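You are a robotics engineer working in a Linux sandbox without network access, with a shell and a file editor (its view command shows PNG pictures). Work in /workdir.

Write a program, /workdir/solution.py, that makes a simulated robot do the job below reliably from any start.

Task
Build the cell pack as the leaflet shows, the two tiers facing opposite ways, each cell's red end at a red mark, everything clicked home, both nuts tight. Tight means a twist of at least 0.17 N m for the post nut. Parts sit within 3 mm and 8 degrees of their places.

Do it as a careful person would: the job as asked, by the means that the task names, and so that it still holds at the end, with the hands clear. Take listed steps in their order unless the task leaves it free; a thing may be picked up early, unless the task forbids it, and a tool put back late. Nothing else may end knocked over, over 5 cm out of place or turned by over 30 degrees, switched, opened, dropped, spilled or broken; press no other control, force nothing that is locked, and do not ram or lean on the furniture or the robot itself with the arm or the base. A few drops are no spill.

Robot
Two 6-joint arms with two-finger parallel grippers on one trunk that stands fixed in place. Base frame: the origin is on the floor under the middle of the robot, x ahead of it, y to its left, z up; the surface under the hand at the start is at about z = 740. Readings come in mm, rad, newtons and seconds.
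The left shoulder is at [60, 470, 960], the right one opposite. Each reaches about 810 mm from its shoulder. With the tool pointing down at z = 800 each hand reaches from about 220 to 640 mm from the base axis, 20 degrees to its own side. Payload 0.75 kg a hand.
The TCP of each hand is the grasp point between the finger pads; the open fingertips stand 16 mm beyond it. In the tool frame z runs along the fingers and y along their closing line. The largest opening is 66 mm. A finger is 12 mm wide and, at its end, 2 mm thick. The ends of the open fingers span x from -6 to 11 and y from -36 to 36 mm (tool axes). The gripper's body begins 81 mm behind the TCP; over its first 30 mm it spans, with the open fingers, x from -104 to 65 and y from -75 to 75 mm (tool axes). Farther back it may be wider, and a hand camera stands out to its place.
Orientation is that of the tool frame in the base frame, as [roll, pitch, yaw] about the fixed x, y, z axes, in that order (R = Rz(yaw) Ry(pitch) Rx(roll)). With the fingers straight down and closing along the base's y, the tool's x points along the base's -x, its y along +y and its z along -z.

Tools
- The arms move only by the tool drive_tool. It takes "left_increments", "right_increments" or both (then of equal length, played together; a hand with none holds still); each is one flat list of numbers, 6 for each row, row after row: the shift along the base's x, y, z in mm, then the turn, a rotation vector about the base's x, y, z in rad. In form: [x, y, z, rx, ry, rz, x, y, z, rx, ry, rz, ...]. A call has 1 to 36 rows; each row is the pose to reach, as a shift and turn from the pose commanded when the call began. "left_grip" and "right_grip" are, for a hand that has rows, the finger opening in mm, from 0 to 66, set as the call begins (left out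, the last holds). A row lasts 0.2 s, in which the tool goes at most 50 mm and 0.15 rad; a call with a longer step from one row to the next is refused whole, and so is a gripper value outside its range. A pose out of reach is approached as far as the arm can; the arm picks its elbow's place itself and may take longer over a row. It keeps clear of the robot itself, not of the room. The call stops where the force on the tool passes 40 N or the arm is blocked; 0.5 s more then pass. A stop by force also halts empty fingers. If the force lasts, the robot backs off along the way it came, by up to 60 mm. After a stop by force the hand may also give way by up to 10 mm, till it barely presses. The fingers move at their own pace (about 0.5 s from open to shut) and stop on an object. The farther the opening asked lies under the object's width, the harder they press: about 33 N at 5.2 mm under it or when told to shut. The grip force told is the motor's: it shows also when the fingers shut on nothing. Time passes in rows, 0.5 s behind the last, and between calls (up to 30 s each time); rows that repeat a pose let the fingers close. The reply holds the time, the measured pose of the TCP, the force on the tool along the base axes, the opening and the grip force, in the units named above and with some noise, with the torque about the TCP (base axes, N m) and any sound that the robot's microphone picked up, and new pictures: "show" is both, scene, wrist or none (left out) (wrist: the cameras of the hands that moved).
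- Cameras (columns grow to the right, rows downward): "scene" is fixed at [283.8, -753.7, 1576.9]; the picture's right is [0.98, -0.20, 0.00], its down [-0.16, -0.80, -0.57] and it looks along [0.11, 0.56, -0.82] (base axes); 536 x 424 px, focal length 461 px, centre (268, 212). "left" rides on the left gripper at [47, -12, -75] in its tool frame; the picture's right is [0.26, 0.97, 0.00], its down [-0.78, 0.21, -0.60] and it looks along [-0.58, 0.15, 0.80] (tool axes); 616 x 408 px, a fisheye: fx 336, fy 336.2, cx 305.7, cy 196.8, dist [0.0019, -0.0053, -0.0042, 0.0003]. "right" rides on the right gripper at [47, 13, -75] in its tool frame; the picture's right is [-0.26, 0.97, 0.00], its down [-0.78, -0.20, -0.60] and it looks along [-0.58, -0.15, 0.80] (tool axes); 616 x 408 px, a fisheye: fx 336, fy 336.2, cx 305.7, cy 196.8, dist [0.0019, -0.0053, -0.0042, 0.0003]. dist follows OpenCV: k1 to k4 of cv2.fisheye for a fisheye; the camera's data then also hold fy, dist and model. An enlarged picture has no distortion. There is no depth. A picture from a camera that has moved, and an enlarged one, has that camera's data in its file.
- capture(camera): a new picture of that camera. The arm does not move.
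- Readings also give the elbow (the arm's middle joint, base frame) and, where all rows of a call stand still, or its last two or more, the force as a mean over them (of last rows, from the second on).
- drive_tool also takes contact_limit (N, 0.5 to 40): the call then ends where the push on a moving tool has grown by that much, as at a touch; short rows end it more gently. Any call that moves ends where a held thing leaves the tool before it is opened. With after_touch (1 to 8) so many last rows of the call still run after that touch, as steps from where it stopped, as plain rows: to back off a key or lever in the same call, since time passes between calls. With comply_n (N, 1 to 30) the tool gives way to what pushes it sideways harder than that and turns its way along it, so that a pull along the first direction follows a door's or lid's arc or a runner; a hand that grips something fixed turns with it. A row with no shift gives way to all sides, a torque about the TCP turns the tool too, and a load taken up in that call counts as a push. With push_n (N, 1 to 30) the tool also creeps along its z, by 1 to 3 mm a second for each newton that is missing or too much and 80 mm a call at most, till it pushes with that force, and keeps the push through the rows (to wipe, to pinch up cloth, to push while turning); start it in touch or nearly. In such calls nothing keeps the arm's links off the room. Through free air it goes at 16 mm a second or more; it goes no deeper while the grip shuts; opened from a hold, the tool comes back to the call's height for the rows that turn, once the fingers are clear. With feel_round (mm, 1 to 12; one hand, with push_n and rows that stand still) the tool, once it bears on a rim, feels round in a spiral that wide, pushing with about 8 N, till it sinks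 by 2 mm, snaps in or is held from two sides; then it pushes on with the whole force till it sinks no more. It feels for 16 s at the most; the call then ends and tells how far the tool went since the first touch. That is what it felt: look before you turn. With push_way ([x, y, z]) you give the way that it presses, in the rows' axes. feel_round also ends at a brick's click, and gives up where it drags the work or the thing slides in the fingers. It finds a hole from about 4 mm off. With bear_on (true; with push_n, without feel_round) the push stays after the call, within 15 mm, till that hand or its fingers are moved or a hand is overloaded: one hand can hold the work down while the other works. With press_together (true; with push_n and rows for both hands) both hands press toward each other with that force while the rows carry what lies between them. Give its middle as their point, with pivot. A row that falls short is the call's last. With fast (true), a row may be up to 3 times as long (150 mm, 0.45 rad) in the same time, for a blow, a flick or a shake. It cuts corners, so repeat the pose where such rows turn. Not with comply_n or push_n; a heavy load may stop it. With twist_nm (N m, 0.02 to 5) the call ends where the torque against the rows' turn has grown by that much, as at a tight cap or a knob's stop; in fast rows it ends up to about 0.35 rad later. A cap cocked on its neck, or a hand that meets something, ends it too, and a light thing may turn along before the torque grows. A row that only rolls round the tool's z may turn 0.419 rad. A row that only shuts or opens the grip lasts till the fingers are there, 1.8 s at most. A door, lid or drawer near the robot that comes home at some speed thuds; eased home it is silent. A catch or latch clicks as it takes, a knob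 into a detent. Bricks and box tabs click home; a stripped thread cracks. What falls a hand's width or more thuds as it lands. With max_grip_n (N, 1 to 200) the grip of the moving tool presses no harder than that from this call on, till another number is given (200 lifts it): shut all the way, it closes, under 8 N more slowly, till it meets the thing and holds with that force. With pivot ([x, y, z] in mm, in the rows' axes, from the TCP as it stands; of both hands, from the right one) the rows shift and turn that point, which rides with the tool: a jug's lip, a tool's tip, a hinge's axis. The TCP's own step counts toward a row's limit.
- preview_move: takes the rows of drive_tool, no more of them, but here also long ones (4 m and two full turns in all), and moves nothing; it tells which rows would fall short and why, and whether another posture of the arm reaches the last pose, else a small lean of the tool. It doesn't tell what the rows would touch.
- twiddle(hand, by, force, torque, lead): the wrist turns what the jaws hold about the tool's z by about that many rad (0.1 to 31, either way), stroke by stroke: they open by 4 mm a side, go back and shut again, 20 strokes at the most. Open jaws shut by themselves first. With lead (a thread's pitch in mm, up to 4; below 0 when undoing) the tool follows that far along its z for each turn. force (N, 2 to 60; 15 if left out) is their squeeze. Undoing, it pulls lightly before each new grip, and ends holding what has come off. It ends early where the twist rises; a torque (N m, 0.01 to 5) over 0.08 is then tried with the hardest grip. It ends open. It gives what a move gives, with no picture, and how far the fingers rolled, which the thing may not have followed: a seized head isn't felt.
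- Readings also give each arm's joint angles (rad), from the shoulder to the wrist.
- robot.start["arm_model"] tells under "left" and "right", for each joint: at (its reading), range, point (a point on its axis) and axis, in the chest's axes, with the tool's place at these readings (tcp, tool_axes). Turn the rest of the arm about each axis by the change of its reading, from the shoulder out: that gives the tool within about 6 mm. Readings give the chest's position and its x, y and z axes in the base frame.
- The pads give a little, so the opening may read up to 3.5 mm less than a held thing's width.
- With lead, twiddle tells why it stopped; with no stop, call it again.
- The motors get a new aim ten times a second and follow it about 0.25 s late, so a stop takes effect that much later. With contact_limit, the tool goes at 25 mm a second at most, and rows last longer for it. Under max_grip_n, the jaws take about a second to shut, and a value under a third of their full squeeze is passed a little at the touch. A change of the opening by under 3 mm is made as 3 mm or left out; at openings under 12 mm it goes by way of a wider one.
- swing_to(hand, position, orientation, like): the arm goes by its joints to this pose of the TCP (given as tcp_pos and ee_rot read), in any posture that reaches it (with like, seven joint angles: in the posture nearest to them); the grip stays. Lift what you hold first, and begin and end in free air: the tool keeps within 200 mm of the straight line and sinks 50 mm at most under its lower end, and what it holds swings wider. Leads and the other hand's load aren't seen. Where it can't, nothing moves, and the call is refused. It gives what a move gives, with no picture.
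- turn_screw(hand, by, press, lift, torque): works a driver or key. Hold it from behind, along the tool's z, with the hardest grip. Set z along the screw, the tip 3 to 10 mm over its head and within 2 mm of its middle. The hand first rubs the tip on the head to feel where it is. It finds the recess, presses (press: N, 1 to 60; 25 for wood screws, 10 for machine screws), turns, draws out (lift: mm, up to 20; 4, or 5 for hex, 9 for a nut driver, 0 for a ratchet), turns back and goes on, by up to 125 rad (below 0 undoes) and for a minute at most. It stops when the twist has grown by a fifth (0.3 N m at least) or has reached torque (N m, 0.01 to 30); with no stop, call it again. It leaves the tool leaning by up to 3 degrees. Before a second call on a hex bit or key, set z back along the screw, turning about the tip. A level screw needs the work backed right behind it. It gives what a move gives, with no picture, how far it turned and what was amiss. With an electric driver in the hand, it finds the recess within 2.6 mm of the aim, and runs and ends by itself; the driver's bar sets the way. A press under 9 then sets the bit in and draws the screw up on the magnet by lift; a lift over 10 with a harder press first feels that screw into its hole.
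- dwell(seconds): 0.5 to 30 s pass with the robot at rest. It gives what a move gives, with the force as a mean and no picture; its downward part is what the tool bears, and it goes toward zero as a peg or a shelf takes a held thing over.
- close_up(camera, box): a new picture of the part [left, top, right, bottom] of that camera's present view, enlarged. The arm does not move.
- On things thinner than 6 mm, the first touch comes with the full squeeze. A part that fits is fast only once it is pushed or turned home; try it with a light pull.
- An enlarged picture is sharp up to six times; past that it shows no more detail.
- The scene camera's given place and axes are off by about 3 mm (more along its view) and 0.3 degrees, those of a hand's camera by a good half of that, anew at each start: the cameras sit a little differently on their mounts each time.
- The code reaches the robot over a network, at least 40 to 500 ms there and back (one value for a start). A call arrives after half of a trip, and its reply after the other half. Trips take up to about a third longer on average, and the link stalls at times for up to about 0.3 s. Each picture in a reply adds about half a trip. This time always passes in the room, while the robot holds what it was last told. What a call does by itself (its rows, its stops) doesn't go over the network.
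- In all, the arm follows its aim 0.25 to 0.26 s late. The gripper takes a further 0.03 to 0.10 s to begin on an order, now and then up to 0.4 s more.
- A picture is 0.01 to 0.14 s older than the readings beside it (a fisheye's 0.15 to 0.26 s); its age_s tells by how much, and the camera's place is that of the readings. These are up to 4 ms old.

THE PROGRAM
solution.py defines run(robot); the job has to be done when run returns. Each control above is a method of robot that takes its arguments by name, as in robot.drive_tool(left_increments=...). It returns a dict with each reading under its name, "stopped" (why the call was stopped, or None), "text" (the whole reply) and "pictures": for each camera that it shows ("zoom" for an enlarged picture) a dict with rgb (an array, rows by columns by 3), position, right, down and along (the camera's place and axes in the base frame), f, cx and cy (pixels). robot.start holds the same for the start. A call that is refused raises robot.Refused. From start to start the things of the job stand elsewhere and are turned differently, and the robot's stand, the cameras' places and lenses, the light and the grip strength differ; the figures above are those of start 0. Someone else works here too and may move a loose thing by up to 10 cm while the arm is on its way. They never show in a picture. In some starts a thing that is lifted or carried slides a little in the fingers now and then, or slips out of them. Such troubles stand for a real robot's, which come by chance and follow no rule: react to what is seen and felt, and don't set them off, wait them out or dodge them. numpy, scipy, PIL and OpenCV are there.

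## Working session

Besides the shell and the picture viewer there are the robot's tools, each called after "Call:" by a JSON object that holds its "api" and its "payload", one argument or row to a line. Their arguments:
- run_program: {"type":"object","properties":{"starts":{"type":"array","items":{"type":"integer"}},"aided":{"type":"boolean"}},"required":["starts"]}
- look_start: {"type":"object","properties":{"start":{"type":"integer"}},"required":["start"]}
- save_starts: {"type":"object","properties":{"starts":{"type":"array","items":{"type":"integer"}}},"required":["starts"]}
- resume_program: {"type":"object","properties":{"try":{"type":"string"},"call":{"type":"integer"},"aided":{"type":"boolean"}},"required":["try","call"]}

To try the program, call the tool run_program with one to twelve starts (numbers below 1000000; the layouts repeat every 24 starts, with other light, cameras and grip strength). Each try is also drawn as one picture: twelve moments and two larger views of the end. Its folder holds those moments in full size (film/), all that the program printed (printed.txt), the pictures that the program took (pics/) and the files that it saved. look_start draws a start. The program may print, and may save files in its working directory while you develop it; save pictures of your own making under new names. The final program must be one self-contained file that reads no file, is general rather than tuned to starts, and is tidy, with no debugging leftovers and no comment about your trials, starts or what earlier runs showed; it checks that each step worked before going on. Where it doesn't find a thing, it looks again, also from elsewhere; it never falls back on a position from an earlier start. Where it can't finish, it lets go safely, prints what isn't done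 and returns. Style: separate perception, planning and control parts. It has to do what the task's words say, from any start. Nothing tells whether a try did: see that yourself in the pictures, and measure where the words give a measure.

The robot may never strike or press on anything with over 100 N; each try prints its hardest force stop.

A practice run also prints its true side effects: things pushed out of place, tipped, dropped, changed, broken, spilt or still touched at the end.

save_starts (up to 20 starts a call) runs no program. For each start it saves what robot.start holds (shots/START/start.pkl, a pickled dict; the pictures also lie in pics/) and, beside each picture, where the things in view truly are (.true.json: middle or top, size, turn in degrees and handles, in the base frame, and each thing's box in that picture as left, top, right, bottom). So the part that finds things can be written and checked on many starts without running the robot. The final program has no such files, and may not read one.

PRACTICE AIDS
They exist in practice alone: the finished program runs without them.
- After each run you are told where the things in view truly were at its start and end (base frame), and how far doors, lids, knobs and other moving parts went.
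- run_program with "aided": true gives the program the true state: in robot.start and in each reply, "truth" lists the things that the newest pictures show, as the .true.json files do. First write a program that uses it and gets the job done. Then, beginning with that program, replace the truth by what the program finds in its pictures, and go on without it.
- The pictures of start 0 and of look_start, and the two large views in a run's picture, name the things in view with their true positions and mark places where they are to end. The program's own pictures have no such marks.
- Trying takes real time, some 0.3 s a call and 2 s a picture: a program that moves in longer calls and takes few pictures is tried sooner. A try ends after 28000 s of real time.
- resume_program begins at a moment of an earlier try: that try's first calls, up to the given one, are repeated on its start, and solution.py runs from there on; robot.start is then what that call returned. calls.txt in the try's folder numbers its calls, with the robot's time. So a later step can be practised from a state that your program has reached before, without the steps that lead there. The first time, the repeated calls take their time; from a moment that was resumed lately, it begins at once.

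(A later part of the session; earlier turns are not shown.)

```bash
cd /workdir; cat src/j_job.py; cat src/b_parts.py
```

```text
# =====================================================================================
# The job
# =====================================================================================

FRONT_STRIP, WHOLE_DEPTH = 220, 380


class Job:
    """Builds the pack step by step, in the leaflet's order."""

    def __init__(self, robot):
        self.worker = Worker(robot)
        self.world, self.arms = self.worker.world, [hand.arm for hand in self.worker.hands.values()]
        self.troubled = False

    def take(self, choose):
        """Get hold of the part and by the plan that `choose` gives, choosing anew if a close look spoils the plan. Returns the hand."""
        for _ in range(5):
            thing, plan = choose()
            if plan is None:
                self.worker.clarify(thing)
                continue
            if plan.seat and thing.kind in LARGE:
                self.worker.rehearse(plan)
            tool = self.worker.approach(thing, plan)
            if tool is not None:
                hand = self.worker.hands[plan.arm.side]
                self.worker.grasp(hand, thing, plan, tool)
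                return hand
        raise Failed(f'no hand can get at the {thing.kind.name}')

    def persist(self, step, tries=6):
        """Do a step, and after a trouble put things in order and do it again."""
        for left in reversed(range(tries)):
            try:
                self.recover()
                return step()
            except Failed as trouble:
                print(f'Trouble: {trouble}.')
                self.troubled = True
                if not left:
                    raise

    def free_hand(self, hand):
        """Raise a hand clear of the work and empty it: what it still holds goes to a free place."""
        worker, thing = self.worker, hand.held
        if thing and thing.kind is not BASE:
            worker.lift(hand, HOVER)
            pick = hand.plan.pick
            pick.costs = np.where(np.arange(len(pick.costs)) == hand.plan.number, 0, np.inf)
            hand.plan = plan_removal([pick], self.world.relief([thing]), thing, thing.kind.rests) or hand.plan
            return worker.set_down(hand)
        if thing:
            hand.let_go()
        if hand.gap > hand.opening + 3:
            hand.grip(min(hand.gap + 12, WIDEST))
        worker.lift(hand, HOVER)

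    def recover(self):
        """After a trouble: empty the hands, and find the pack and whatever has fallen."""
        if self.troubled:
            for hand in self.worker.hands.values():
                if hand not in self.worker.parked:
                    hand.anchor()
                    self.free_hand(hand)
            if self.world.the(MAT):
                self.worker.review_pack()
            for hand in self.worker.hands.values():
                while hand.lost:
                    self.worker.look_for(hand.lost.pop())
                    self.world.seat_fallen()
            self.troubled = False

    def search(self, depth, wanted=None):
        """Look over the table for the loose parts, the clear cover too if that is missing."""
        pictures = self.worker.survey(depth, wanted)
        if pictures and not self.world.the(COVER):
            self.worker.find_cover(pictures, apply(self.world.the(MAT).place, (TABLE_SPAN[0][0] + depth / 2, 0, 0)), (depth / 2, 520))

    def look_around(self):
        self.world.things = []
        self.worker.calibrate()
        self.search(FRONT_STRIP)
        if not self.world.complete():
            self.search(WHOLE_DEPTH)
        self.world.unseen = []

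    def move_aside(self, thing, reserved):
        def choose():
            if thing not in self.world.things:
                raise Failed(f'the {thing.kind.name} is not where it was')
            picks = pick_stances(self.arms, self.world.relief([thing]), thing)
            return thing, plan_removal(picks, self.world.relief([thing], reserved), thing, thing.kind.rests[:1 if thing.kind is NUT else 4])

        hand = self.take(choose)
        self.worker.lift(hand, 20)
        self.worker.set_down(hand)

    def draw_base_near(self):
        """Slide the base to where the hands can work on it from above."""
        base = self.world.the(BASE)
        for _ in range(10):
            goal, in_way = plan_workplace(self.arms, self.world)
            if goal is None:
                raise Failed('there is no room to work on the base')
            if in_way:
                self.move_aside(min(in_way, key=lambda thing: thing.kind is HOLDER), [([swept_by_base(base.place, goal, 20)], np.eye(4))])
            elif np.linalg.norm(goal[:2, 3] - base.place[:2, 3]) < 10:
                return
            else:
                relief = self.world.relief([base])
                plan = cheapest(Transfer(pick, Stances(pick.arm, relief, BASE, goal, Stances.PUTTING, 1.0))
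                                for pick in pick_stances(self.arms, relief, base))
                if plan is None:
                    raise Failed('no hand can get at the base')
                hand, tool = self.worker.hands[plan.arm.side], self.worker.approach(base, plan)
                if tool is not None and not plan_workplace(self.arms, self.world)[1]:
                    self.worker.grasp(hand, base, plan, tool)
                    self.worker.slide(hand, goal)
        raise Failed('the base does not get to its workplace')

    def find_loose(self, kind):
        """The loose parts of a kind; if none is known, the whole table is looked over for one."""
        if not self.world.loose(kind):
            self.search(WHOLE_DEPTH, kind)
        if not self.world.loose(kind):
            raise Failed(f'no {kind.name} is to be seen')
        return self.world.loose(kind)

    def choose_part(self, seat):
        """A loose part for a seat, and its transfer: into the seat if one can be had, or else to a stopover."""
        things, options = self.find_loose(seat.kind), []
        things = [thing for thing in things if self.world.on_pack(thing)] or things
        puts = seat_stances(self.arms, self.world.relief(things), seat, self.world.the(BASE).place)
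        for thing in sorted(things, key=lambda thing: (thing.failures, -thing.middle[1] * np.sign(seat.home[1, 3]))):
            picks = pick_stances(self.arms, self.world.relief([thing]), thing)
            plan = cheapest(Transfer(pick, put) for pick, put in zip(picks, puts))
            options.append((plan.cost + thing.failures if plan else np.inf, thing, picks, plan))
            if options[-1][0] < GOOD_ENOUGH:
                break
        _, thing, _, plan = min(options, key=lambda option: option[0])
        if plan:
            plan.seat = seat
            return thing, plan
        for _, thing, picks, _ in options:
            relief = self.world.relief([thing])
            plan = plan_stopover(picks, puts, relief, seat.kind, True) or plan_stopover(picks, puts, relief, seat.kind, False)
            if plan:
                break
        return thing, plan

    def fetch(self, seat):
        """Take up a part so that it can go into its seat. Returns the hand."""
        for _ in range(6):
            hand = self.take(lambda: self.choose_part(seat))
            self.worker.lift(hand, 20)
            if hand.plan.seat:
                return hand
            self.worker.set_down(hand)
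        raise Failed(f'the {seat.name} cannot be brought to its place')

    def fill(self, seat):
        if not self.world.seated_in(seat):
            self.worker.insert(self.fetch(seat))
        thing = self.world.seated_in(seat)
        hand = self.worker.working_hand(thing.middle)
        self.worker.engage(hand)
        self.worker.secure(hand, thing)
        if self.world.used_up(seat.kind):
            for phantom in self.world.loose(seat.kind):
                self.world.things.remove(phantom)

    def withdraw(self):
        for hand in self.worker.hands.values():
            self.worker.park(hand)

    def run(self):
        to_do = list(LEAFLET)
        try:
            self.persist(self.look_around, 3)
            self.persist(self.draw_base_near)
            while to_do:
                self.persist(lambda: self.fill(to_do[0]))
                to_do.pop(0)
        except Failed:
            print('Not done:', ', '.join(seat.name for seat in to_do))
        try:
            self.persist(self.withdraw, 3)
        except Failed:
            print('Not done: taking the hands away')
        if not to_do:
            print('The pack is built.')


def run(robot):
    Job(robot).run()


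# =====================================================================================
# The parts. The pack's frame has its origin under the middle between the posts, x away
# from the robot, y along the posts' line and z up.
# =====================================================================================

WHITE, RED, YELLOW, GREEN = (230, 230, 230), (210, 40, 40), (230, 190, 30), (40, 160, 70)
TEAL, BRASS, STEEL, SLATE = (30, 160, 170), (190, 140, 30), (170, 170, 170), (75, 78, 92)
DARK, BLACK, GROUND, FINGER = (45, 45, 50), (15, 15, 15), (150, 150, 150), (1, 2, 3)
MAT_BLUE, WOOD, SMOKE = (145, 155, 180), (215, 200, 160), (105, 120, 145)
IS_RED, IS_GOLD, IS_GREEN, IS_TEAL = range(4)
TINT_OF = {RED: IS_RED, YELLOW: IS_GOLD, BRASS: IS_GOLD, GREEN: IS_GREEN, TEAL: IS_TEAL}

MAT_Z, TABLE_Z, RISER = 750.0, 740.0, 8.0
ROW_PITCH, MAT_SPAN, TABLE_SPAN = 270.0, ((-206.5, 118.5), (-399.5, 399.5)), ((-272, 400), (-750, 750))
BAYS = (-73.5, -46.5, -19.5, 19.5, 46.5, 73.5)
PLATE, TIER, BAY_FLOOR = 7.2, 22.7, 2.9
PLATE_SPAN = (-55.6, 49.6), (-117.6, 117.6)
POST_Y, POST_TOP = 99.0, 65.0
CELL_RADIUS, CELL_LENGTH = 9.15, 65.0
DECK_TOP, BLOCK_TOP, SOCKET_TOP = 5.0, 18.9, 16.0
SOCKET_AT, SLOT_Y = (-28.0, -56.0), 19.0
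NUT_TOP, BLADE, NOSE = 17.0, 11.5, 9.0
FUSE_SIZE, PLUG_SIZE, COVER_SIZE = (8.9, 28.8, 21.3), (9.8, 16.6, 19.6), (20.0, 80.0, 40.2)


def mark(xs, ys, z, colour):
    return box(xs, ys, (z, z + 0.05), colour)


def tray_shape(z):
    """One tier of bays with its red marks at +x."""
    top, floor = z + TIER, z + BAY_FLOOR
    solids = [box((-44, 44), (-87, 87), (z, floor), WHITE), box((-34, 34), (-4.9, 4.9), (z, top - 0.3), WHITE)]
    for side in (-1, 1):
        wall = ((44, z), (44, top), (34.8, top), (32.9, top - 3.1), (32.9, z))
        solids.append(Solid([(side * x, y, h) for x, h in wall for y in (-87, 87)], WHITE))
        solids.append(box((-16, 16), (side * 87, side * 111), (z, top), WHITE))
    divider = ((9.6, z), (9.6, z + 11.9), (11.6, z + 14.5), (13.5, z + 14.5), (13.5, z))
    for y in BAYS:
        solids += [Solid([(x, y + side * d, h) for d, h in divider for x in (-32.9, 32.9)], WHITE) for side in (-1, 1)]
        solids += [mark((35.5, 43.4), around(y, 22), top, RED), box((44, 44.05), around(y, 22), (z + 7.6, z + 20.8), RED),
                   mark(around(20, 15), around(y, 4), floor, RED), mark(around(20, 4), around(y, 15), floor, RED)]
    return solids


def deck_shape():
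    solids = [box((-44, 44), (-110.5, 110.5), (0, DECK_TOP), SLATE), box((-8, 8), (-38, 38), (DECK_TOP, BLOCK_TOP), DARK),
              mark((-24, -15), (-31, -7), DECK_TOP, GREEN), mark((-24, -15), (7, 31), DECK_TOP, YELLOW),
              box((16.1, 40), (-70, 70), (DECK_TOP, 6.4), GREEN),
              box(around(SOCKET_AT[0], 12.1), around(SOCKET_AT[1], 19.1), (DECK_TOP, SOCKET_TOP), YELLOW)]
    solids += [box(around(27.5, 10.8), around(y, 9.9), (6.4, 8.5), DARK) for y in (-55, -40, -10, 25, 40, 55)]
    for side in (-1, 1):
        solids.append(rod((0, side * 98.7, 0), 2, 4.1, (DECK_TOP, DECK_TOP + 0.05), BLACK))
        solids.append(mark(around(0, 5.7), around(side * SLOT_Y, 27.7), BLOCK_TOP, BLACK))
    return solids


def base_shape():
    posts = [rod((0, side * POST_Y, 0), 2, 2.85, (PLATE, POST_TOP), STEEL, 12) for side in (-1, 1)]
    return tray_shape(PLATE) + posts + [box(*PLATE_SPAN, (0, PLATE - 0.3), DARK), box((-55.3, -45.7), (42.4, 69.8), (PLATE - 0.3, 18.6), YELLOW)]


def holder_shape():
    return tray_shape(0) + [rod((0, side * POST_Y, 0), 2, 3.9, (TIER, TIER + 0.05), BLACK) for side in (-1, 1)]


def pegs(length, height):
    return [box(around(x, length), around(side * (166 + 19 * k), 2.8), (0, height), DARK)
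            for x in (-125.2, -173.5) for side in (-1, 1) for k in range(12)]


def mat_shape():
    """The mat with its pegs and stands, and the table under it."""
    solids = [box(*MAT_SPAN, (TABLE_Z - MAT_Z, 0), MAT_BLUE), box(*TABLE_SPAN, (-40, TABLE_Z - MAT_Z), WOOD)]
    solids += pegs(7.8, 3.7)
    stands = ((-15.5, 12.5, 19.5, 10), (42, 9.6, 32.5, 13), (100.5, 9.6, 32.5, 13))
    return solids + [box(around(-173, thick), around(y, wide), (0, high), DARK) for y, thick, wide, high in stands]


def with_tints(solids, wanted):
    return [solid for solid in solids if TINT_OF.get(solid.colour) in wanted]


def block(size, colour, bevel=0.0):
    return box(around(0, size[0]), around(0, size[1]), (0, size[2]), colour, bevel)


def fuse_shape(colour):
    return [block(FUSE_SIZE, colour, 0.5)] + [box((-0.5, 0.5), (side * 4.5, side * 12.5), (-BLADE, 0), STEEL) for side in (-1, 1)]


def cover_shape():
    points = block(np.add(COVER_SIZE, (0, 0, 1)), SMOKE, 1.0).points - EZ
    return [Solid(points[points[:, 2] > -0.5], SMOKE)]


class Grip:
    """A place to hold a part by. The fingers come down the frame's z, close along its y and reach `depths` below it.

    The point `centre` of the pads (along the tool's x) goes to one of the `spots` on the frame's x.
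    """

    def __init__(self, frame, width, depths, spots=(0,), centre=3.6):
        self.frame, self.width, self.depths, self.spots, self.centre = frame, width, depths, spots, centre


def block_grips(size, axes):
    """Grips on a block from each of its sides, closing along some of its axes."""
    size, grips = np.array(size), []
    for up in np.vstack([np.eye(3), -np.eye(3)]):
        for across in (np.eye(3)[axis] for axis in axes if not up[axis]):
            along = np.cross(across, up)
            height, length = np.abs(up) @ size, np.abs(along) @ size
            depth = min(height / 2 - 0.7, 6.0)
            frame = pose(EZ * size[2] / 2 + up * max(height / 2 - 9, 0), np.stack([along, across, up], 1))
            grips.append(Grip(frame, across @ size, (depth, depth - 3), np.linspace(-1, 1, 3 if length < 30 else 5) * (length / 2 - 7)))
    return grips


class Kind:
    """A sort of part: its shape, its grips, its first solids' tints, the turns in which it rests and those that leave it the same."""

    def __init__(self, name, shape, grips=(), tints=(), rests=((0, 0, 0),), twins=((0, 0, 0),), squeeze=200.0, convincing=0.7):
        self.name, self.shape, self.grips, self.tints, self.squeeze, self.convincing = name, shape, grips, tints, squeeze, convincing
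        self.skin = skin(shape, 4.0) if grips else None
        self.cores = [solid.middle + 0.7 * (skin([solid], solid.radius / 4) - solid.middle) for solid in shape[:len(tints)]]
        self.twins = np.array([spin(turn) for turn in twins])
        self.rests = [self.resting(spin(turn)) for turn in rests]

    def resting(self, turned):
        """The pose in which the part, so turned, lies centred on the level z = 0."""
        points = apply(turned, np.vstack([solid.points for solid in self.shape]))
        middle = (points.min(0) + points.max(0)) / 2
        return shift(-middle[0], -middle[1], -points[:, 2].min()) @ turned


QUARTER = np.pi / 2
UPRIGHT, ON_FACE, ON_END, UPSIDE_DOWN = (0, 0, 0), (0, QUARTER, 0), (QUARTER, 0, 0), (0, np.pi, 0)
EITHER_WAY = ((0, 0, 0), (0, 0, np.pi))

MAT = Kind('mat', mat_shape())
BASE = Kind('base', base_shape(), [Grip(shift(z=PLATE + TIER - 3.8), 9.8, (3.3,), (-12, -6, 0, 6, 12))])
HOLDER = Kind('upper holder', holder_shape(), [Grip(flat(x, y, TIER - 9, QUARTER), 11.0, (7.0, 3.0), (-1.5, 0, 1.5))
                                             for x in (-38.5, 38.5) for y in BAYS[2:4]])
DECK = Kind('fuse deck', deck_shape(), [Grip(flat(0, 0, BLOCK_TOP - 7, QUARTER), 16.0, (5.0,), (-8, 0, 8))])
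CELL = Kind('cell', [rod((0, 0, 0), 0, CELL_RADIUS, (-31.75, 16.75), TEAL), rod((0, 0, 0), 0, CELL_RADIUS, (16.75, 31.75), RED)],
            [Grip(np.eye(4), 2 * CELL_RADIUS, (4.0,), (-16, -8, 0, 8, 16))], (IS_TEAL, IS_RED),
            twins=[EX * angle * DEG for angle in (0, -5, 5, -10, 10, -20, 20, -32, 32)])
NUT = Kind('nut', [rod((0, 0, 0), 2, 11.15, (8, NUT_TOP), BRASS), rod((0, 0, 0), 2, 6.8, (0, 8), BRASS),
                   rod((0, 0, 0), 2, 3.28, (NUT_TOP, NUT_TOP + 0.05), BLACK)],
           [Grip(shift(z=12.5), 22.5, (9.0,), centre=2.0), Grip(pose(EZ * 12.5, rot(ON_FACE)), 22.5, (7.0,)),
            Grip(pose(EZ * 12.5, rot(UPSIDE_DOWN)), 22.5, (3.3,))], (IS_GOLD,), (UPRIGHT, (0, 70 * DEG, 0), ON_FACE, UPSIDE_DOWN),
           [EZ * angle * DEG for angle in range(0, 360, 10)], convincing=0.45)
YELLOW_FUSE, GREEN_FUSE = (Kind(name, fuse_shape(colour), block_grips(FUSE_SIZE, (0, 1)), (tint,), (ON_FACE, ON_END), EITHER_WAY)
                           for name, colour, tint in (('yellow fuse', YELLOW, IS_GOLD), ('green fuse', GREEN, IS_GREEN)))
PLUG = Kind('plug', [block(PLUG_SIZE, RED, 0.9), box(around(0, 5.5), around(0, 12.7), (-NOSE, 0), YELLOW, 0.2)],
            block_grips(PLUG_SIZE, (0, 1)), (IS_RED, IS_GOLD), (ON_FACE, ON_END), EITHER_WAY)
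COVER = Kind('cover', cover_shape(), block_grips(COVER_SIZE, (0, 2)), (), (ON_FACE, UPRIGHT, UPSIDE_DOWN, ON_END), EITHER_WAY, 15.0, 0.6)

LARGE = (BASE, HOLDER, DECK)
STOCK = {CELL: 12, NUT: 2, YELLOW_FUSE: 1, GREEN_FUSE: 1, PLUG: 1, COVER: 1}

# Room to leave for the leaflet behind the mat, the cloth beside it and the pegs on it.
SURROUNDINGS = [box((135, 400), (-235, 235), (-10, 350), WHITE), box((-40, 400), (-800, -425), (-10, 60), DARK)] + pegs(12, 6.5)
# The robot's own stand, which it keeps its hands clear of.
STAND_SHAPE = [box((100, 180), (-600, 600), (700, 850), DARK), box((100, 158), (-600, 600), (700, 950), DARK)]


class Seat:
    """A part's `home` in the pack, with heights above that: at `entry` its `guides` meet the pack, `bite` lower they are surely
    in, and at `give` it comes to rest, let go from `drop` higher. It is pressed with `forces` while held, and after that on its `top`.
    """

    def __init__(self, name, kind, home, guides, entry, top, forces=(), bite=3.0, give=0.0, drop=0.0):
        self.name, self.kind, self.home, self.guides = name, kind, home, np.array(guides, float)
        self.entry, self.top, self.forces, self.bite, self.give, self.drop = entry, top, forces, bite, give, drop
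        self.clicks = kind not in (HOLDER, DECK, NUT)
        self.shape = moved(kind.shape, home)


def cell_seats(tier, z, yaw):
    return [Seat(f'{tier} cell {k + 1}', CELL, flat(0, BAYS[k], z + BAY_FLOOR + CELL_RADIUS, yaw), [(-32, 0, 0), (32, 0, 0)],
                 20.0, 8.2, bite=2.0, give=10.5, drop=2.5) for k in (5, 4, 0, 1, 2, 3)]


HOLDER_Z, DECK_Z = PLATE + TIER, PLATE + 2 * TIER
HOLES, RISING = [(0, -POST_Y, 0), (0, POST_Y, 0)], (6, 11, 16, 21)
HOLDER_SEAT = Seat('upper holder', HOLDER, flat(0, 0, HOLDER_Z, np.pi), HOLES, POST_TOP - HOLDER_Z, TIER, (6,))
DECK_SEAT = Seat('fuse deck', DECK, shift(z=DECK_Z), HOLES, POST_TOP - DECK_Z, BLOCK_TOP, (6,))
NUT_SEATS = [Seat(f'{side} nut', NUT, shift(0, y, DECK_Z + DECK_TOP), [(0, 0, 0)], POST_TOP - DECK_Z - DECK_TOP, NUT_TOP, bite=0.8)
             for side, y in (('left', POST_Y), ('right', -POST_Y))]
FUSE_SEATS = [Seat(kind.name, kind, shift(0, y, DECK_Z + BLOCK_TOP), [(0, -8, -BLADE), (0, 8, -BLADE)], BLADE, FUSE_SIZE[2], RISING)
              for kind, y in ((YELLOW_FUSE, SLOT_Y), (GREEN_FUSE, -SLOT_Y))]
COVER_SEAT = Seat('cover', COVER, shift(z=DECK_Z + DECK_TOP), [(0, -38, 0), (0, 38, 0)], BLOCK_TOP - DECK_TOP, COVER_SIZE[2], bite=6.0)
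PLUG_SEAT = Seat('plug', PLUG, shift(*SOCKET_AT, DECK_Z + SOCKET_TOP), [(0, -5, -NOSE), (0, 5, -NOSE)], NOSE, PLUG_SIZE[2], RISING)
LEAFLET = [*cell_seats('lower', PLATE, 0), HOLDER_SEAT, *cell_seats('upper', HOLDER_Z, np.pi), DECK_SEAT, *NUT_SEATS, *FUSE_SEATS, COVER_SEAT, PLUG_SEAT]
```

```bash
cd /workdir; cat src/g_plan.py; cat src/e_world.py
```

```text
# =====================================================================================
# Planning
# =====================================================================================

HOVER = 35.0
ROW_SHIFT, ROW_TURN = 40.0, 0.135


def leaning(yaw, tilt=0.0, towards=0.0):
    """The tool's orientation: turned about the vertical, then tilted to point towards a heading."""
    return rot(np.array([np.sin(towards), -np.cos(towards), 0]) * tilt) @ rot(EZ * yaw) @ DOWN


ORIENTATIONS = np.array([leaning(yaw * DEG, tilt * DEG, towards * DEG) for yaw in range(0, 360, 15)
                         for tilt in range(0, 51, 10) for towards in range(0, 360 if tilt else 1, 30)])


def plan_view(arm, relief, target, wish, distance):
    """Joint angles that bring a point well into the camera's picture, with the tool turned about as wished."""
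    camera, off_axis = arm.given_mount[:3, 3], 24 * DEG
    sight = unit(np.array([-np.sin(off_axis), -camera[1] / 150, np.cos(off_axis)]))
    unlike = np.arccos(np.clip((np.einsum('nij,ij->n', ORIENTATIONS, wish) - 1) / 2, -1, 1)) \
        + 2 * np.arccos(np.clip(ORIENTATIONS[:, :, 2] @ wish[:, 2], -1, 1))
    for far in distance * np.array([1, 1.25, 1.6, 2]):
        tools = poses(target - ORIENTATIONS @ (camera + far * sight), ORIENTATIONS)
        reached = np.flatnonzero(arm.slack(arm.joints(tools, 1)) > 0.08)
        best = reached[np.argsort(unlike[reached])[:150]]
        free = best[relief.room(tools[best], hand_cloud(WIDEST, WIDEST), Relief.TRAVEL) > 10]
        if len(free):
            return arm.joints(tools[free[0]])
    return None


def plan_transit(arm, relief, start, goal, gaps, load=None):
    """Joint angles from start to goal, raised on the way so that the hand and its load (points on the tool) pass over everything."""
    plain = np.linspace(start, goal, 41)
    tools = arm.true_pose(plain)
    clouds = list(hand_cloud(*gaps))
    if load is not None:
        clouds[0] = np.vstack([clouds[0], load])
    lack = np.maximum(-relief.room(tools, clouds, Relief.TRAVEL), 0)
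    run = np.linalg.norm(np.diff(tools[:, :3, 3], axis=0), axis=1) + 100 * np.abs(np.diff(plain[:, 3:], axis=0)).max(1)
    run = np.r_[0, np.cumsum(run)]
    tools[:, 2, 3] += (lack - 0.5 * np.abs(run - run[:, None])).max(1)
    raised = np.clip(plain + wrap(arm.joints(tools) - plain), JOINT_LOW, JOINT_HIGH)
    return np.vstack([start, raised, goal])


def row_efforts(arm, path):
    """How many rows each step of a path of joint angles needs at the greatest speed."""
    tools = arm.read_pose(path)
    steps = np.array([between(a, b) for a, b in zip(tools, tools[1:])])
    return np.maximum(np.linalg.norm(steps[:, :3], axis=1) / ROW_SHIFT, np.linalg.norm(steps[:, 3:], axis=1) / ROW_TURN)


def paced(arm, path, pace=1.0):
    """A path cut into rows, at a share of the greatest speed, starting and ending gently."""
    effort = np.r_[0, np.cumsum(row_efforts(arm, path) + 1e-6)]
    counts = np.arange(1, int(effort[-1] / pace / 0.93) + 4)
    speeds = np.minimum(1, np.minimum(0.4 * counts, 0.3 * counts[::-1] - 0.15))
    return np.stack([np.interp(np.cumsum(speeds) / speeds.sum() * effort[-1], effort, joint) for joint in path.T], 1)


LEANS = np.arange(-45, 46, 7.5) * DEG
GOOD_ENOUGH = 3.0


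def raised(places, height):
    return shift(z=height) @ places


@lru_cache(maxsize=None)
def grasps_of(kind):
    """The ways to hold a part: the tool's poses in its frame, the widths between the fingers, and how poor each hold is."""
    grasps = []
    for grip in kind.grips:
        for flip, lean, spot, depth in product((0, np.pi), LEANS, grip.spots, grip.depths):
            turn, tip = rot(EY * lean) @ rot(EZ * flip) @ DOWN, np.array([spot, 0, 5 * abs(np.sin(lean)) - depth])
            grasps.append((grip.frame @ pose(tip - turn @ [grip.centre, 0, TIP[2]], turn), grip.width,
                           0.02 * abs(spot) + 0.15 * (grip.depths[0] - depth)))
    return [np.array(column) for column in zip(*grasps)]


def reach_costs(arm, tools, rise=HOVER):
    """How awkward each pose of the tool is for the arm and its camera; inf where the arm can't come down to it."""
    tilt = np.arccos(np.clip(-tools[:, 2, 2], -1, 1))
    costs, some = np.full(len(tools), np.inf), np.flatnonzero(tilt < 68 * DEG)
    low, high = arm.joints(tools[some], 1), arm.joints(raised(tools[some], rise), 1)
    slack = np.minimum(arm.slack(low), arm.slack(high)) - (np.abs(low - high).max(1) > 1)
    grazing = np.arccos(np.clip(tools[some, 2, :3] @ unit(arm.given_mount[:3, 3] - TIP), -1, 1))
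    costs[some] = np.where(slack > 0.03, tilt[some] ** 2 + 2 * ramp(slack, 0.35, 0) ** 2 + ramp(grazing, 45 * DEG, 90 * DEG), np.inf)
    return costs


class Stances:
    """For each grasp of a part at a pose, with one arm: its cost, the best twin of that pose, the fingers' opening and the lift needed.

    The fingers open by one of `spreads` (mm, cost) beyond the part's width; the part may stay up to `give` above the pose.
    """

    PICKING, PUTTING = ((12, 0.0), (6, 0.8), (3.5, 2.5)), ((3.5, 0.0),)

    def __init__(self, arm, relief, kind, place, spreads, give=0.0, rise=HOVER, wanted=True):
        grasps, widths, _ = grasps_of(kind)
        twins = place @ kind.twins
        twin, grasp = np.nonzero(np.broadcast_to(wanted, (len(twins), len(grasps))))
        tools = twins[twin] @ grasps[grasp]
        reach = reach_costs(arm, tools, rise) + 3 * tools[:, 2, 1] ** 2
        table = np.full((len(spreads), len(twins), len(grasps), 2), np.inf)
        for width, (k, (spread, penalty)) in product(set(widths), enumerate(spreads)):
            some = np.flatnonzero(np.isfinite(reach) & (widths[grasp] == width))
            clouds = hand_cloud(width, width + spread)
            lift = np.maximum(-relief.room(tools[some], clouds, Relief.TIGHT), 0)
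            some, lift = some[lift <= give], lift[lift <= give]
            cramped = np.clip(-relief.room(tools[some], clouds, Relief.AMPLE) - lift, 0, 10)
            table[k, twin[some], grasp[some]] = np.stack([reach[some] + penalty + 0.15 * cramped + 0.15 * lift, lift], 1)
        spread, twin = np.divmod(table[..., 0].reshape(-1, len(grasps)).argmin(0), len(twins))
        self.arm, self.kind, self.twins, self.openings = arm, kind, kind.twins[twin], widths + np.array(spreads)[spread, 0]
        self.costs, self.lifts = table[spread, twin, np.arange(len(grasps))].T
        self.place = place


class Transfer:
    """The best way for one arm to take a part from one stance to another."""

    def __init__(self, pick, put):
        grasps, widths, flaws = grasps_of(pick.kind)
        costs = pick.costs + put.costs + flaws
        k = costs.argmin()
        self.arm, self.cost, self.number, self.grasp, self.width = pick.arm, costs[k], k, grasps[k], widths[k]
        self.pick_twin, self.opening, self.goal, self.put_twin = pick.twins[k], pick.openings[k], put.place, put.twins[k]
        self.pick, self.seat = pick, None


def cheapest(plans):
    return min((plan for plan in plans if plan is not None and np.isfinite(plan.cost)), key=lambda plan: plan.cost, default=None)


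def pick_stances(arms, relief, thing):
    return [Stances(arm, relief, thing.kind, thing.place, Stances.PICKING, thing.shallowness) for arm in arms]


def seat_stances(arms, relief, seat, pack):
    """The stances in a seat. The more upright the hand, the surer its aim: a nut it has to hold from straight above, the cover nearly so."""
    tilts = np.arccos(np.clip(-grasps_of(seat.kind)[0][:, 2, 2], -1, 1))
    wanted = tilts < {NUT: 2, COVER: 46}.get(seat.kind, 180) * DEG
    stances = [Stances(arm, relief, seat.kind, pack @ seat.home, Stances.PUTTING, seat.give + 1.0, seat.entry + 25, wanted) for arm in arms]
    least = min(tilts[np.isfinite(stance.costs)].min(initial=np.pi) for stance in stances)
    needless = (tilts > max(least, 15 * DEG) + DEG) & (seat.kind is COVER)
    for stance in stances:
        stance.costs = np.where(needless, np.inf, stance.costs + (seat.kind is not CELL) * tilts ** 2)
    return stances


def free_places(relief, kind, rests, near, count):
    """Poses in which a part can rest on level ground with room round it, at a number of spots near a point."""
    spots = corners(np.arange(282, 583, 12), np.arange(-600, 601, 12), [0])
    spots[:, 2] = relief.height(spots)
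    spots = spots[np.isin(spots[:, 2].round(), (MAT_Z, TABLE_Z))]
    spots, places = spots[np.argsort(np.linalg.norm(spots[:, :2] - near[:2], axis=1))], []
    for rest in rests:
        turned = poses(np.zeros(3), turns(2, np.arange(0, 1 if kind is NUT and abs(rest[2, 2]) > 0.9 else 360, 30) * DEG))
        feet = thinned(apply(rest, kind.skin) * [1, 1, 0], 10) @ turned[:, :3, :3].transpose(0, 2, 1)
        fits = np.stack([(relief.height(spots[:, None] + foot, 18).max(1) < spots[:, 2] + 0.5)
                         & (relief.height(spots[:, None] + 0.6 * foot, -8).min(1) > spots[:, 2] - 0.5) for foot in feet], 1)
        for _ in range(count):
            left = np.flatnonzero(fits.any(1))
            if len(left):
                k = left[fits[left[:8]].sum(1).argmax()]
                places += list(shift(*spots[k]) @ turned[fits[k]] @ rest)
                fits[np.linalg.norm(spots - spots[k], axis=1) < 55] = False
    return places


def transfer_to(picks, relief, place):
    return cheapest(Transfer(pick, Stances(pick.arm, relief, pick.kind, place, Stances.PICKING[:1], 1.0, wanted=np.isfinite(pick.costs)))
                    for pick in picks if np.isfinite(pick.costs).any())


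def plan_stopover(picks, puts, relief, kind, direct):
    """The first of two transfers that take a part to its seat by way of a free place; unless `direct`, one that stands it up more."""
    plans, askew = [], 10 * np.arccos(np.clip(-grasps_of(kind)[0][:, 2, 2], -1, 1))
    rests = [rest for rest in kind.rests if kind is not NUT or rest[2, 2] > (0.9 if direct else -0.5)]
    for place in free_places(relief, kind, rests, np.array([370, 0]), 7 if direct else 3):
        first = transfer_to(picks, relief, place)
        if first:
            onward = [(put.arm, put.costs if direct else askew) for put in puts]
            first.cost += min((Stances(arm, relief, kind, place, Stances.PICKING[:1], 1.0, wanted=np.isfinite(costs)).costs + costs).min()
                              for arm, costs in onward)
            plans.append(first)
    return cheapest(plans)


def plan_removal(picks, relief, thing, rests):
    """A transfer of a part to a free place nearby, where it lies in one of some of its rests."""
    plans = []
    for place in free_places(relief, thing.kind, rests, thing.middle, 5):
        plan = transfer_to(picks, relief, place)
        if plan:
            step = between(thing.place @ plan.pick_twin, place @ plan.put_twin)
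            plan.cost += np.linalg.norm(step[:3]) / 300 + 0.3 * np.linalg.norm(step[3:])
            plans.append(plan)
    return cheapest(plans)


def swept_by_base(start, goal, margin):
    """The room that the base takes on its way to a goal, with a margin there."""
    plate = corners(*PLATE_SPAN, (-40, 40))
    return Solid(np.vstack([apply(start, plate - 3 * np.sign(plate)), apply(goal, plate + margin * np.sign(plate) * [1, 1, 0])]), GROUND)


def plan_workplace(arms, world):
    """Where to slide the base so that each post is well within reach of an upright hand, and what is in the way of that."""
    base, mat, deck = (world.the(kind) for kind in (BASE, MAT, DECK))
    fixed = np.vstack([apply(mat.place, skin(MAT.shape[2:], 4.0)), apply(deck.place @ shift(y=8), DECK.skin)])
    movable = [(thing, apply(thing.place, thing.kind.skin)) for thing in world.things if thing not in (base, mat, deck)]
    choices = []
    for x, y in product(np.arange(430, 531, 2.5), range(-72, 73, 6)):
        goal = flat(x, y, MAT_Z, heading(mat.place[:, 0]))
        tools = [pose(apply(goal, (0, arm.sign * POST_Y, POST_TOP + 15)), DOWN) for arm in arms]
        slack = min(arm.joints(tool, 1)[2] - JOINT_LOW[2] for arm, tool in zip(arms, tools))
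        spare = swept_by_base(base.place, goal, 0).distance(fixed).min() if slack > -0.2 else 0
        if spare > 0:
            narrow, wide = swept_by_base(base.place, goal, 10), swept_by_base(base.place, goal, 20)
            in_way = [thing for thing, points in movable if (narrow if thing.kind is HOLDER else wide).distance(points).min() < 2]
            choices.append((len(in_way) + 40 * max(0.45 - slack, 0) ** 2 + 0.5 * ramp(spare, 5, 0) + abs(y) / 50, goal, in_way))
    return min(choices, key=lambda choice: choice[0])[1:] if choices else (None, [])


def over_nut(nut, yaw):
    """The tool's pose for turning a nut on its post."""
    return flat(*nut.place[:3, 3], yaw) @ pose((-1.2, 0, 5.5 + TIP[2]), rot(EX * np.pi))


def plan_push(arm, relief, top, gap, yaws, now):
    """The tool's pose in which the fingertips best bear on the point `top`, closing along its y turned by one of some yaws."""
    tools = []
    for yaw, lean in product(yaws, LEANS):
        turn = rot(EZ * yaw) @ rot(EY * lean) @ DOWN
        corner = TIP + 5 * EX * np.sign(-turn[2, 0]) * (abs(lean) > 0.01)
        tools.append(top @ pose(-turn @ corner, turn))
    tools = np.array(tools)
    costs = reach_costs(arm, tools, 25) + [2 * (1 + tool[2, 2]) + 0.1 * np.linalg.norm(between(now, tool)[3:]) for tool in tools]
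    costs[relief.room(raised(tools, 1), hand_cloud(gap, gap)[1:], Relief.TIGHT[1:]) < 0] = np.inf
    return tools[costs.argmin()] if np.isfinite(costs.min()) else None


# =====================================================================================
# What is known of the room
# =====================================================================================

class Thing:
    """A part and its pose. It has a `seat` once it is in the pack, and a `landmark` while it serves the calibration.

    `evidence` is how well it has been seen, and `failures` how often the work on it has gone wrong.
    """

    def __init__(self, kind, place):
        self.kind, self.place = kind, place
        self.landmark, self.seat, self.held, self.clicked = None, None, False, False
        self.evidence, self.failures = 0.0, 0

    @property
    def loose(self):
        return not (self.seat or self.held)

    @property
    def shallowness(self):
        """By how much a grip on it may fall short of its depth: the more, the more often it could not be had."""
        return 1.0 + np.clip(self.failures - 1, 0, 3)

    @property
    def middle(self):
        return apply(self.place, self.kind.shape[0].middle)


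class Relief:
    """The heights of the room's surfaces on a grid of 1 mm."""

    CORNER, SIZE = np.array([140, -800]), np.array([630, 1600])
    # For the fingertips, the shanks and the hand's body: the least room beside and under them, and what is ample.
    TIGHT, AMPLE, TRAVEL = ((1, 0.2), (3, 1), (11, 4)), ((4, 0.2), (7, 5), (20, 12)), ((14, 14), (16, 14), (24, 14))

    def __init__(self, bodies):
        self.layers = {0: np.zeros(self.SIZE, np.float32)}
        for solids, place in bodies:
            for solid in solids:
                self.add(solid, place)

    def add(self, solid, place):
        outline = apply(place, solid.points)[:, :2] - self.CORNER
        low, high = (np.clip(v, 0, self.SIZE).astype(int) for v in (np.ceil(outline.min(0)), outline.max(0) + 1))
        xs, ys = (np.arange(low[k], high[k], dtype=np.float32) + self.CORNER[k] - np.float32(place[k, 3]) for k in (0, 1))
        top, bottom = np.float32(np.inf), np.float32(-np.inf)
        for (a, b, c), d in zip(solid.planes[:, :3] @ place[:3, :3].T, solid.planes[:, 3]):
            level = np.add.outer(np.float32(a) * xs + np.float32(d), np.float32(b) * ys) / np.float32(-c if abs(c) > 1e-5 else -1e-5)
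            top, bottom = (top, np.maximum(bottom, level)) if c < -1e-5 else (np.minimum(top, level), bottom)
        window = self.layers[0][low[0]:high[0], low[1]:high[1]]
        np.maximum(window, np.where(top >= bottom, top + np.float32(place[2, 3]), 0), out=window)

    def height(self, points, radius=0):
        """The highest surface within a radius of each point, or with a radius below 0 the lowest."""
        if radius not in self.layers:
            spread = cv2.dilate if radius > 0 else cv2.erode
            self.layers[radius] = spread(self.layers[0], np.ones((2 * abs(radius) + 1,) * 2, np.uint8))
        rows, columns = (np.clip(points[..., k] - (self.CORNER[k] - 0.5), 0, self.SIZE[k] - 1).astype(np.intp) for k in (0, 1))
        return self.layers[radius][rows, columns]

    def room(self, tools, clouds, margins):
        """For each pose of the tool, by how much the clouds of points on it could sink before one lacks its margins."""
        least = np.full(len(tools), np.inf)
        for cloud, (beside, under) in zip(clouds, margins):
            for k in range(0, len(tools), 200):
                some = tools[k:k + 200].astype(np.float32)
                points = cloud.astype(np.float32) @ some[:, :3, :3].transpose(0, 2, 1) + some[:, None, :3, 3]
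                least[k:k + 200] = np.minimum(least[k:k + 200], (points[..., 2] - self.height(points, beside)).min(1) - under)
        return least


class World:
    def __init__(self):
        self.things, self.tops = [], (None, None)
        self.unseen = [([box((150, 770), (-800, 800), (TABLE_Z, 822), GROUND)], np.eye(4))]

    def add(self, kind, place):
        self.things.append(Thing(kind, place))
        return self.things[-1]

    def all(self, kind):
        return [thing for thing in self.things if thing.kind is kind]

    def the(self, kind):
        return next(iter(self.all(kind)), None)

    def loose(self, kind):
        return [thing for thing in self.all(kind) if thing.loose]

    def complete(self):
        return all(len(self.all(kind)) >= count for kind, count in STOCK.items())

    def pack(self):
        """The base and all that has been put into it, from the bottom up."""
        return [self.the(BASE)] + sorted((thing for thing in self.things if thing.seat), key=lambda thing: LEAFLET.index(thing.seat))

    def pack_shape(self):
        return BASE.shape + [solid for thing in self.pack()[1:] if thing.kind is not COVER for solid in thing.seat.shape]

    def seated_in(self, seat):
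        return next((thing for thing in self.things if thing.seat is seat), None)

    def used_up(self, kind):
        return all(self.seated_in(seat) for seat in LEAFLET if seat.kind is kind)

    def seat_fallen(self):
        """Count a loose part that has fallen into an empty seat as put there, unless it has been found astray before."""
        for seat in LEAFLET:
            home = self.the(BASE).place @ seat.home
            for thing, twin in product(self.loose(seat.kind), seat.kind.twins):
                off = apply(thing.place @ twin, seat.guides) - apply(home, seat.guides)
                inside = np.abs(off[:, :2]).max() < 3 and -4 < off[:, 2].min() and off[:, 2].max() < seat.entry - seat.bite
                if inside and thing.place[2, 2] > 0.8 and not thing.failures and not self.seated_in(seat):
                    thing.seat, thing.place = seat, home

    def on_pack(self, thing):
        x, y, _ = apply(inv(self.the(BASE).place), thing.middle)
        return abs(x) < PLATE_SPAN[0][1] + 8 and abs(y) < PLATE_SPAN[1][1] + 8

    def platforms(self):
        """The relief of the large parts, on which small ones may lie."""
        bodies = [(thing.kind.shape, thing.place) for thing in self.things if thing.seat or (thing.kind in LARGE and not thing.held)]
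        key = [place.round(1).tobytes() for _, place in bodies]
        if key != self.tops[0]:
            self.tops = key, Relief(bodies)
        return self.tops[1]

    def move_pack(self, place):
        for thing in self.pack():
            thing.place = place @ thing.seat.home if thing.seat else place

    def bodies(self, without=()):
        return [(thing.kind.shape, thing.place) for thing in self.things if thing not in without]

    def relief(self, without=(), reserved=()):
        return Relief(self.bodies(without) + self.unseen + list(reserved) + [(STAND_SHAPE, np.eye(4))]
                      + [(SURROUNDINGS, mat.place) for mat in self.all(MAT)])
```

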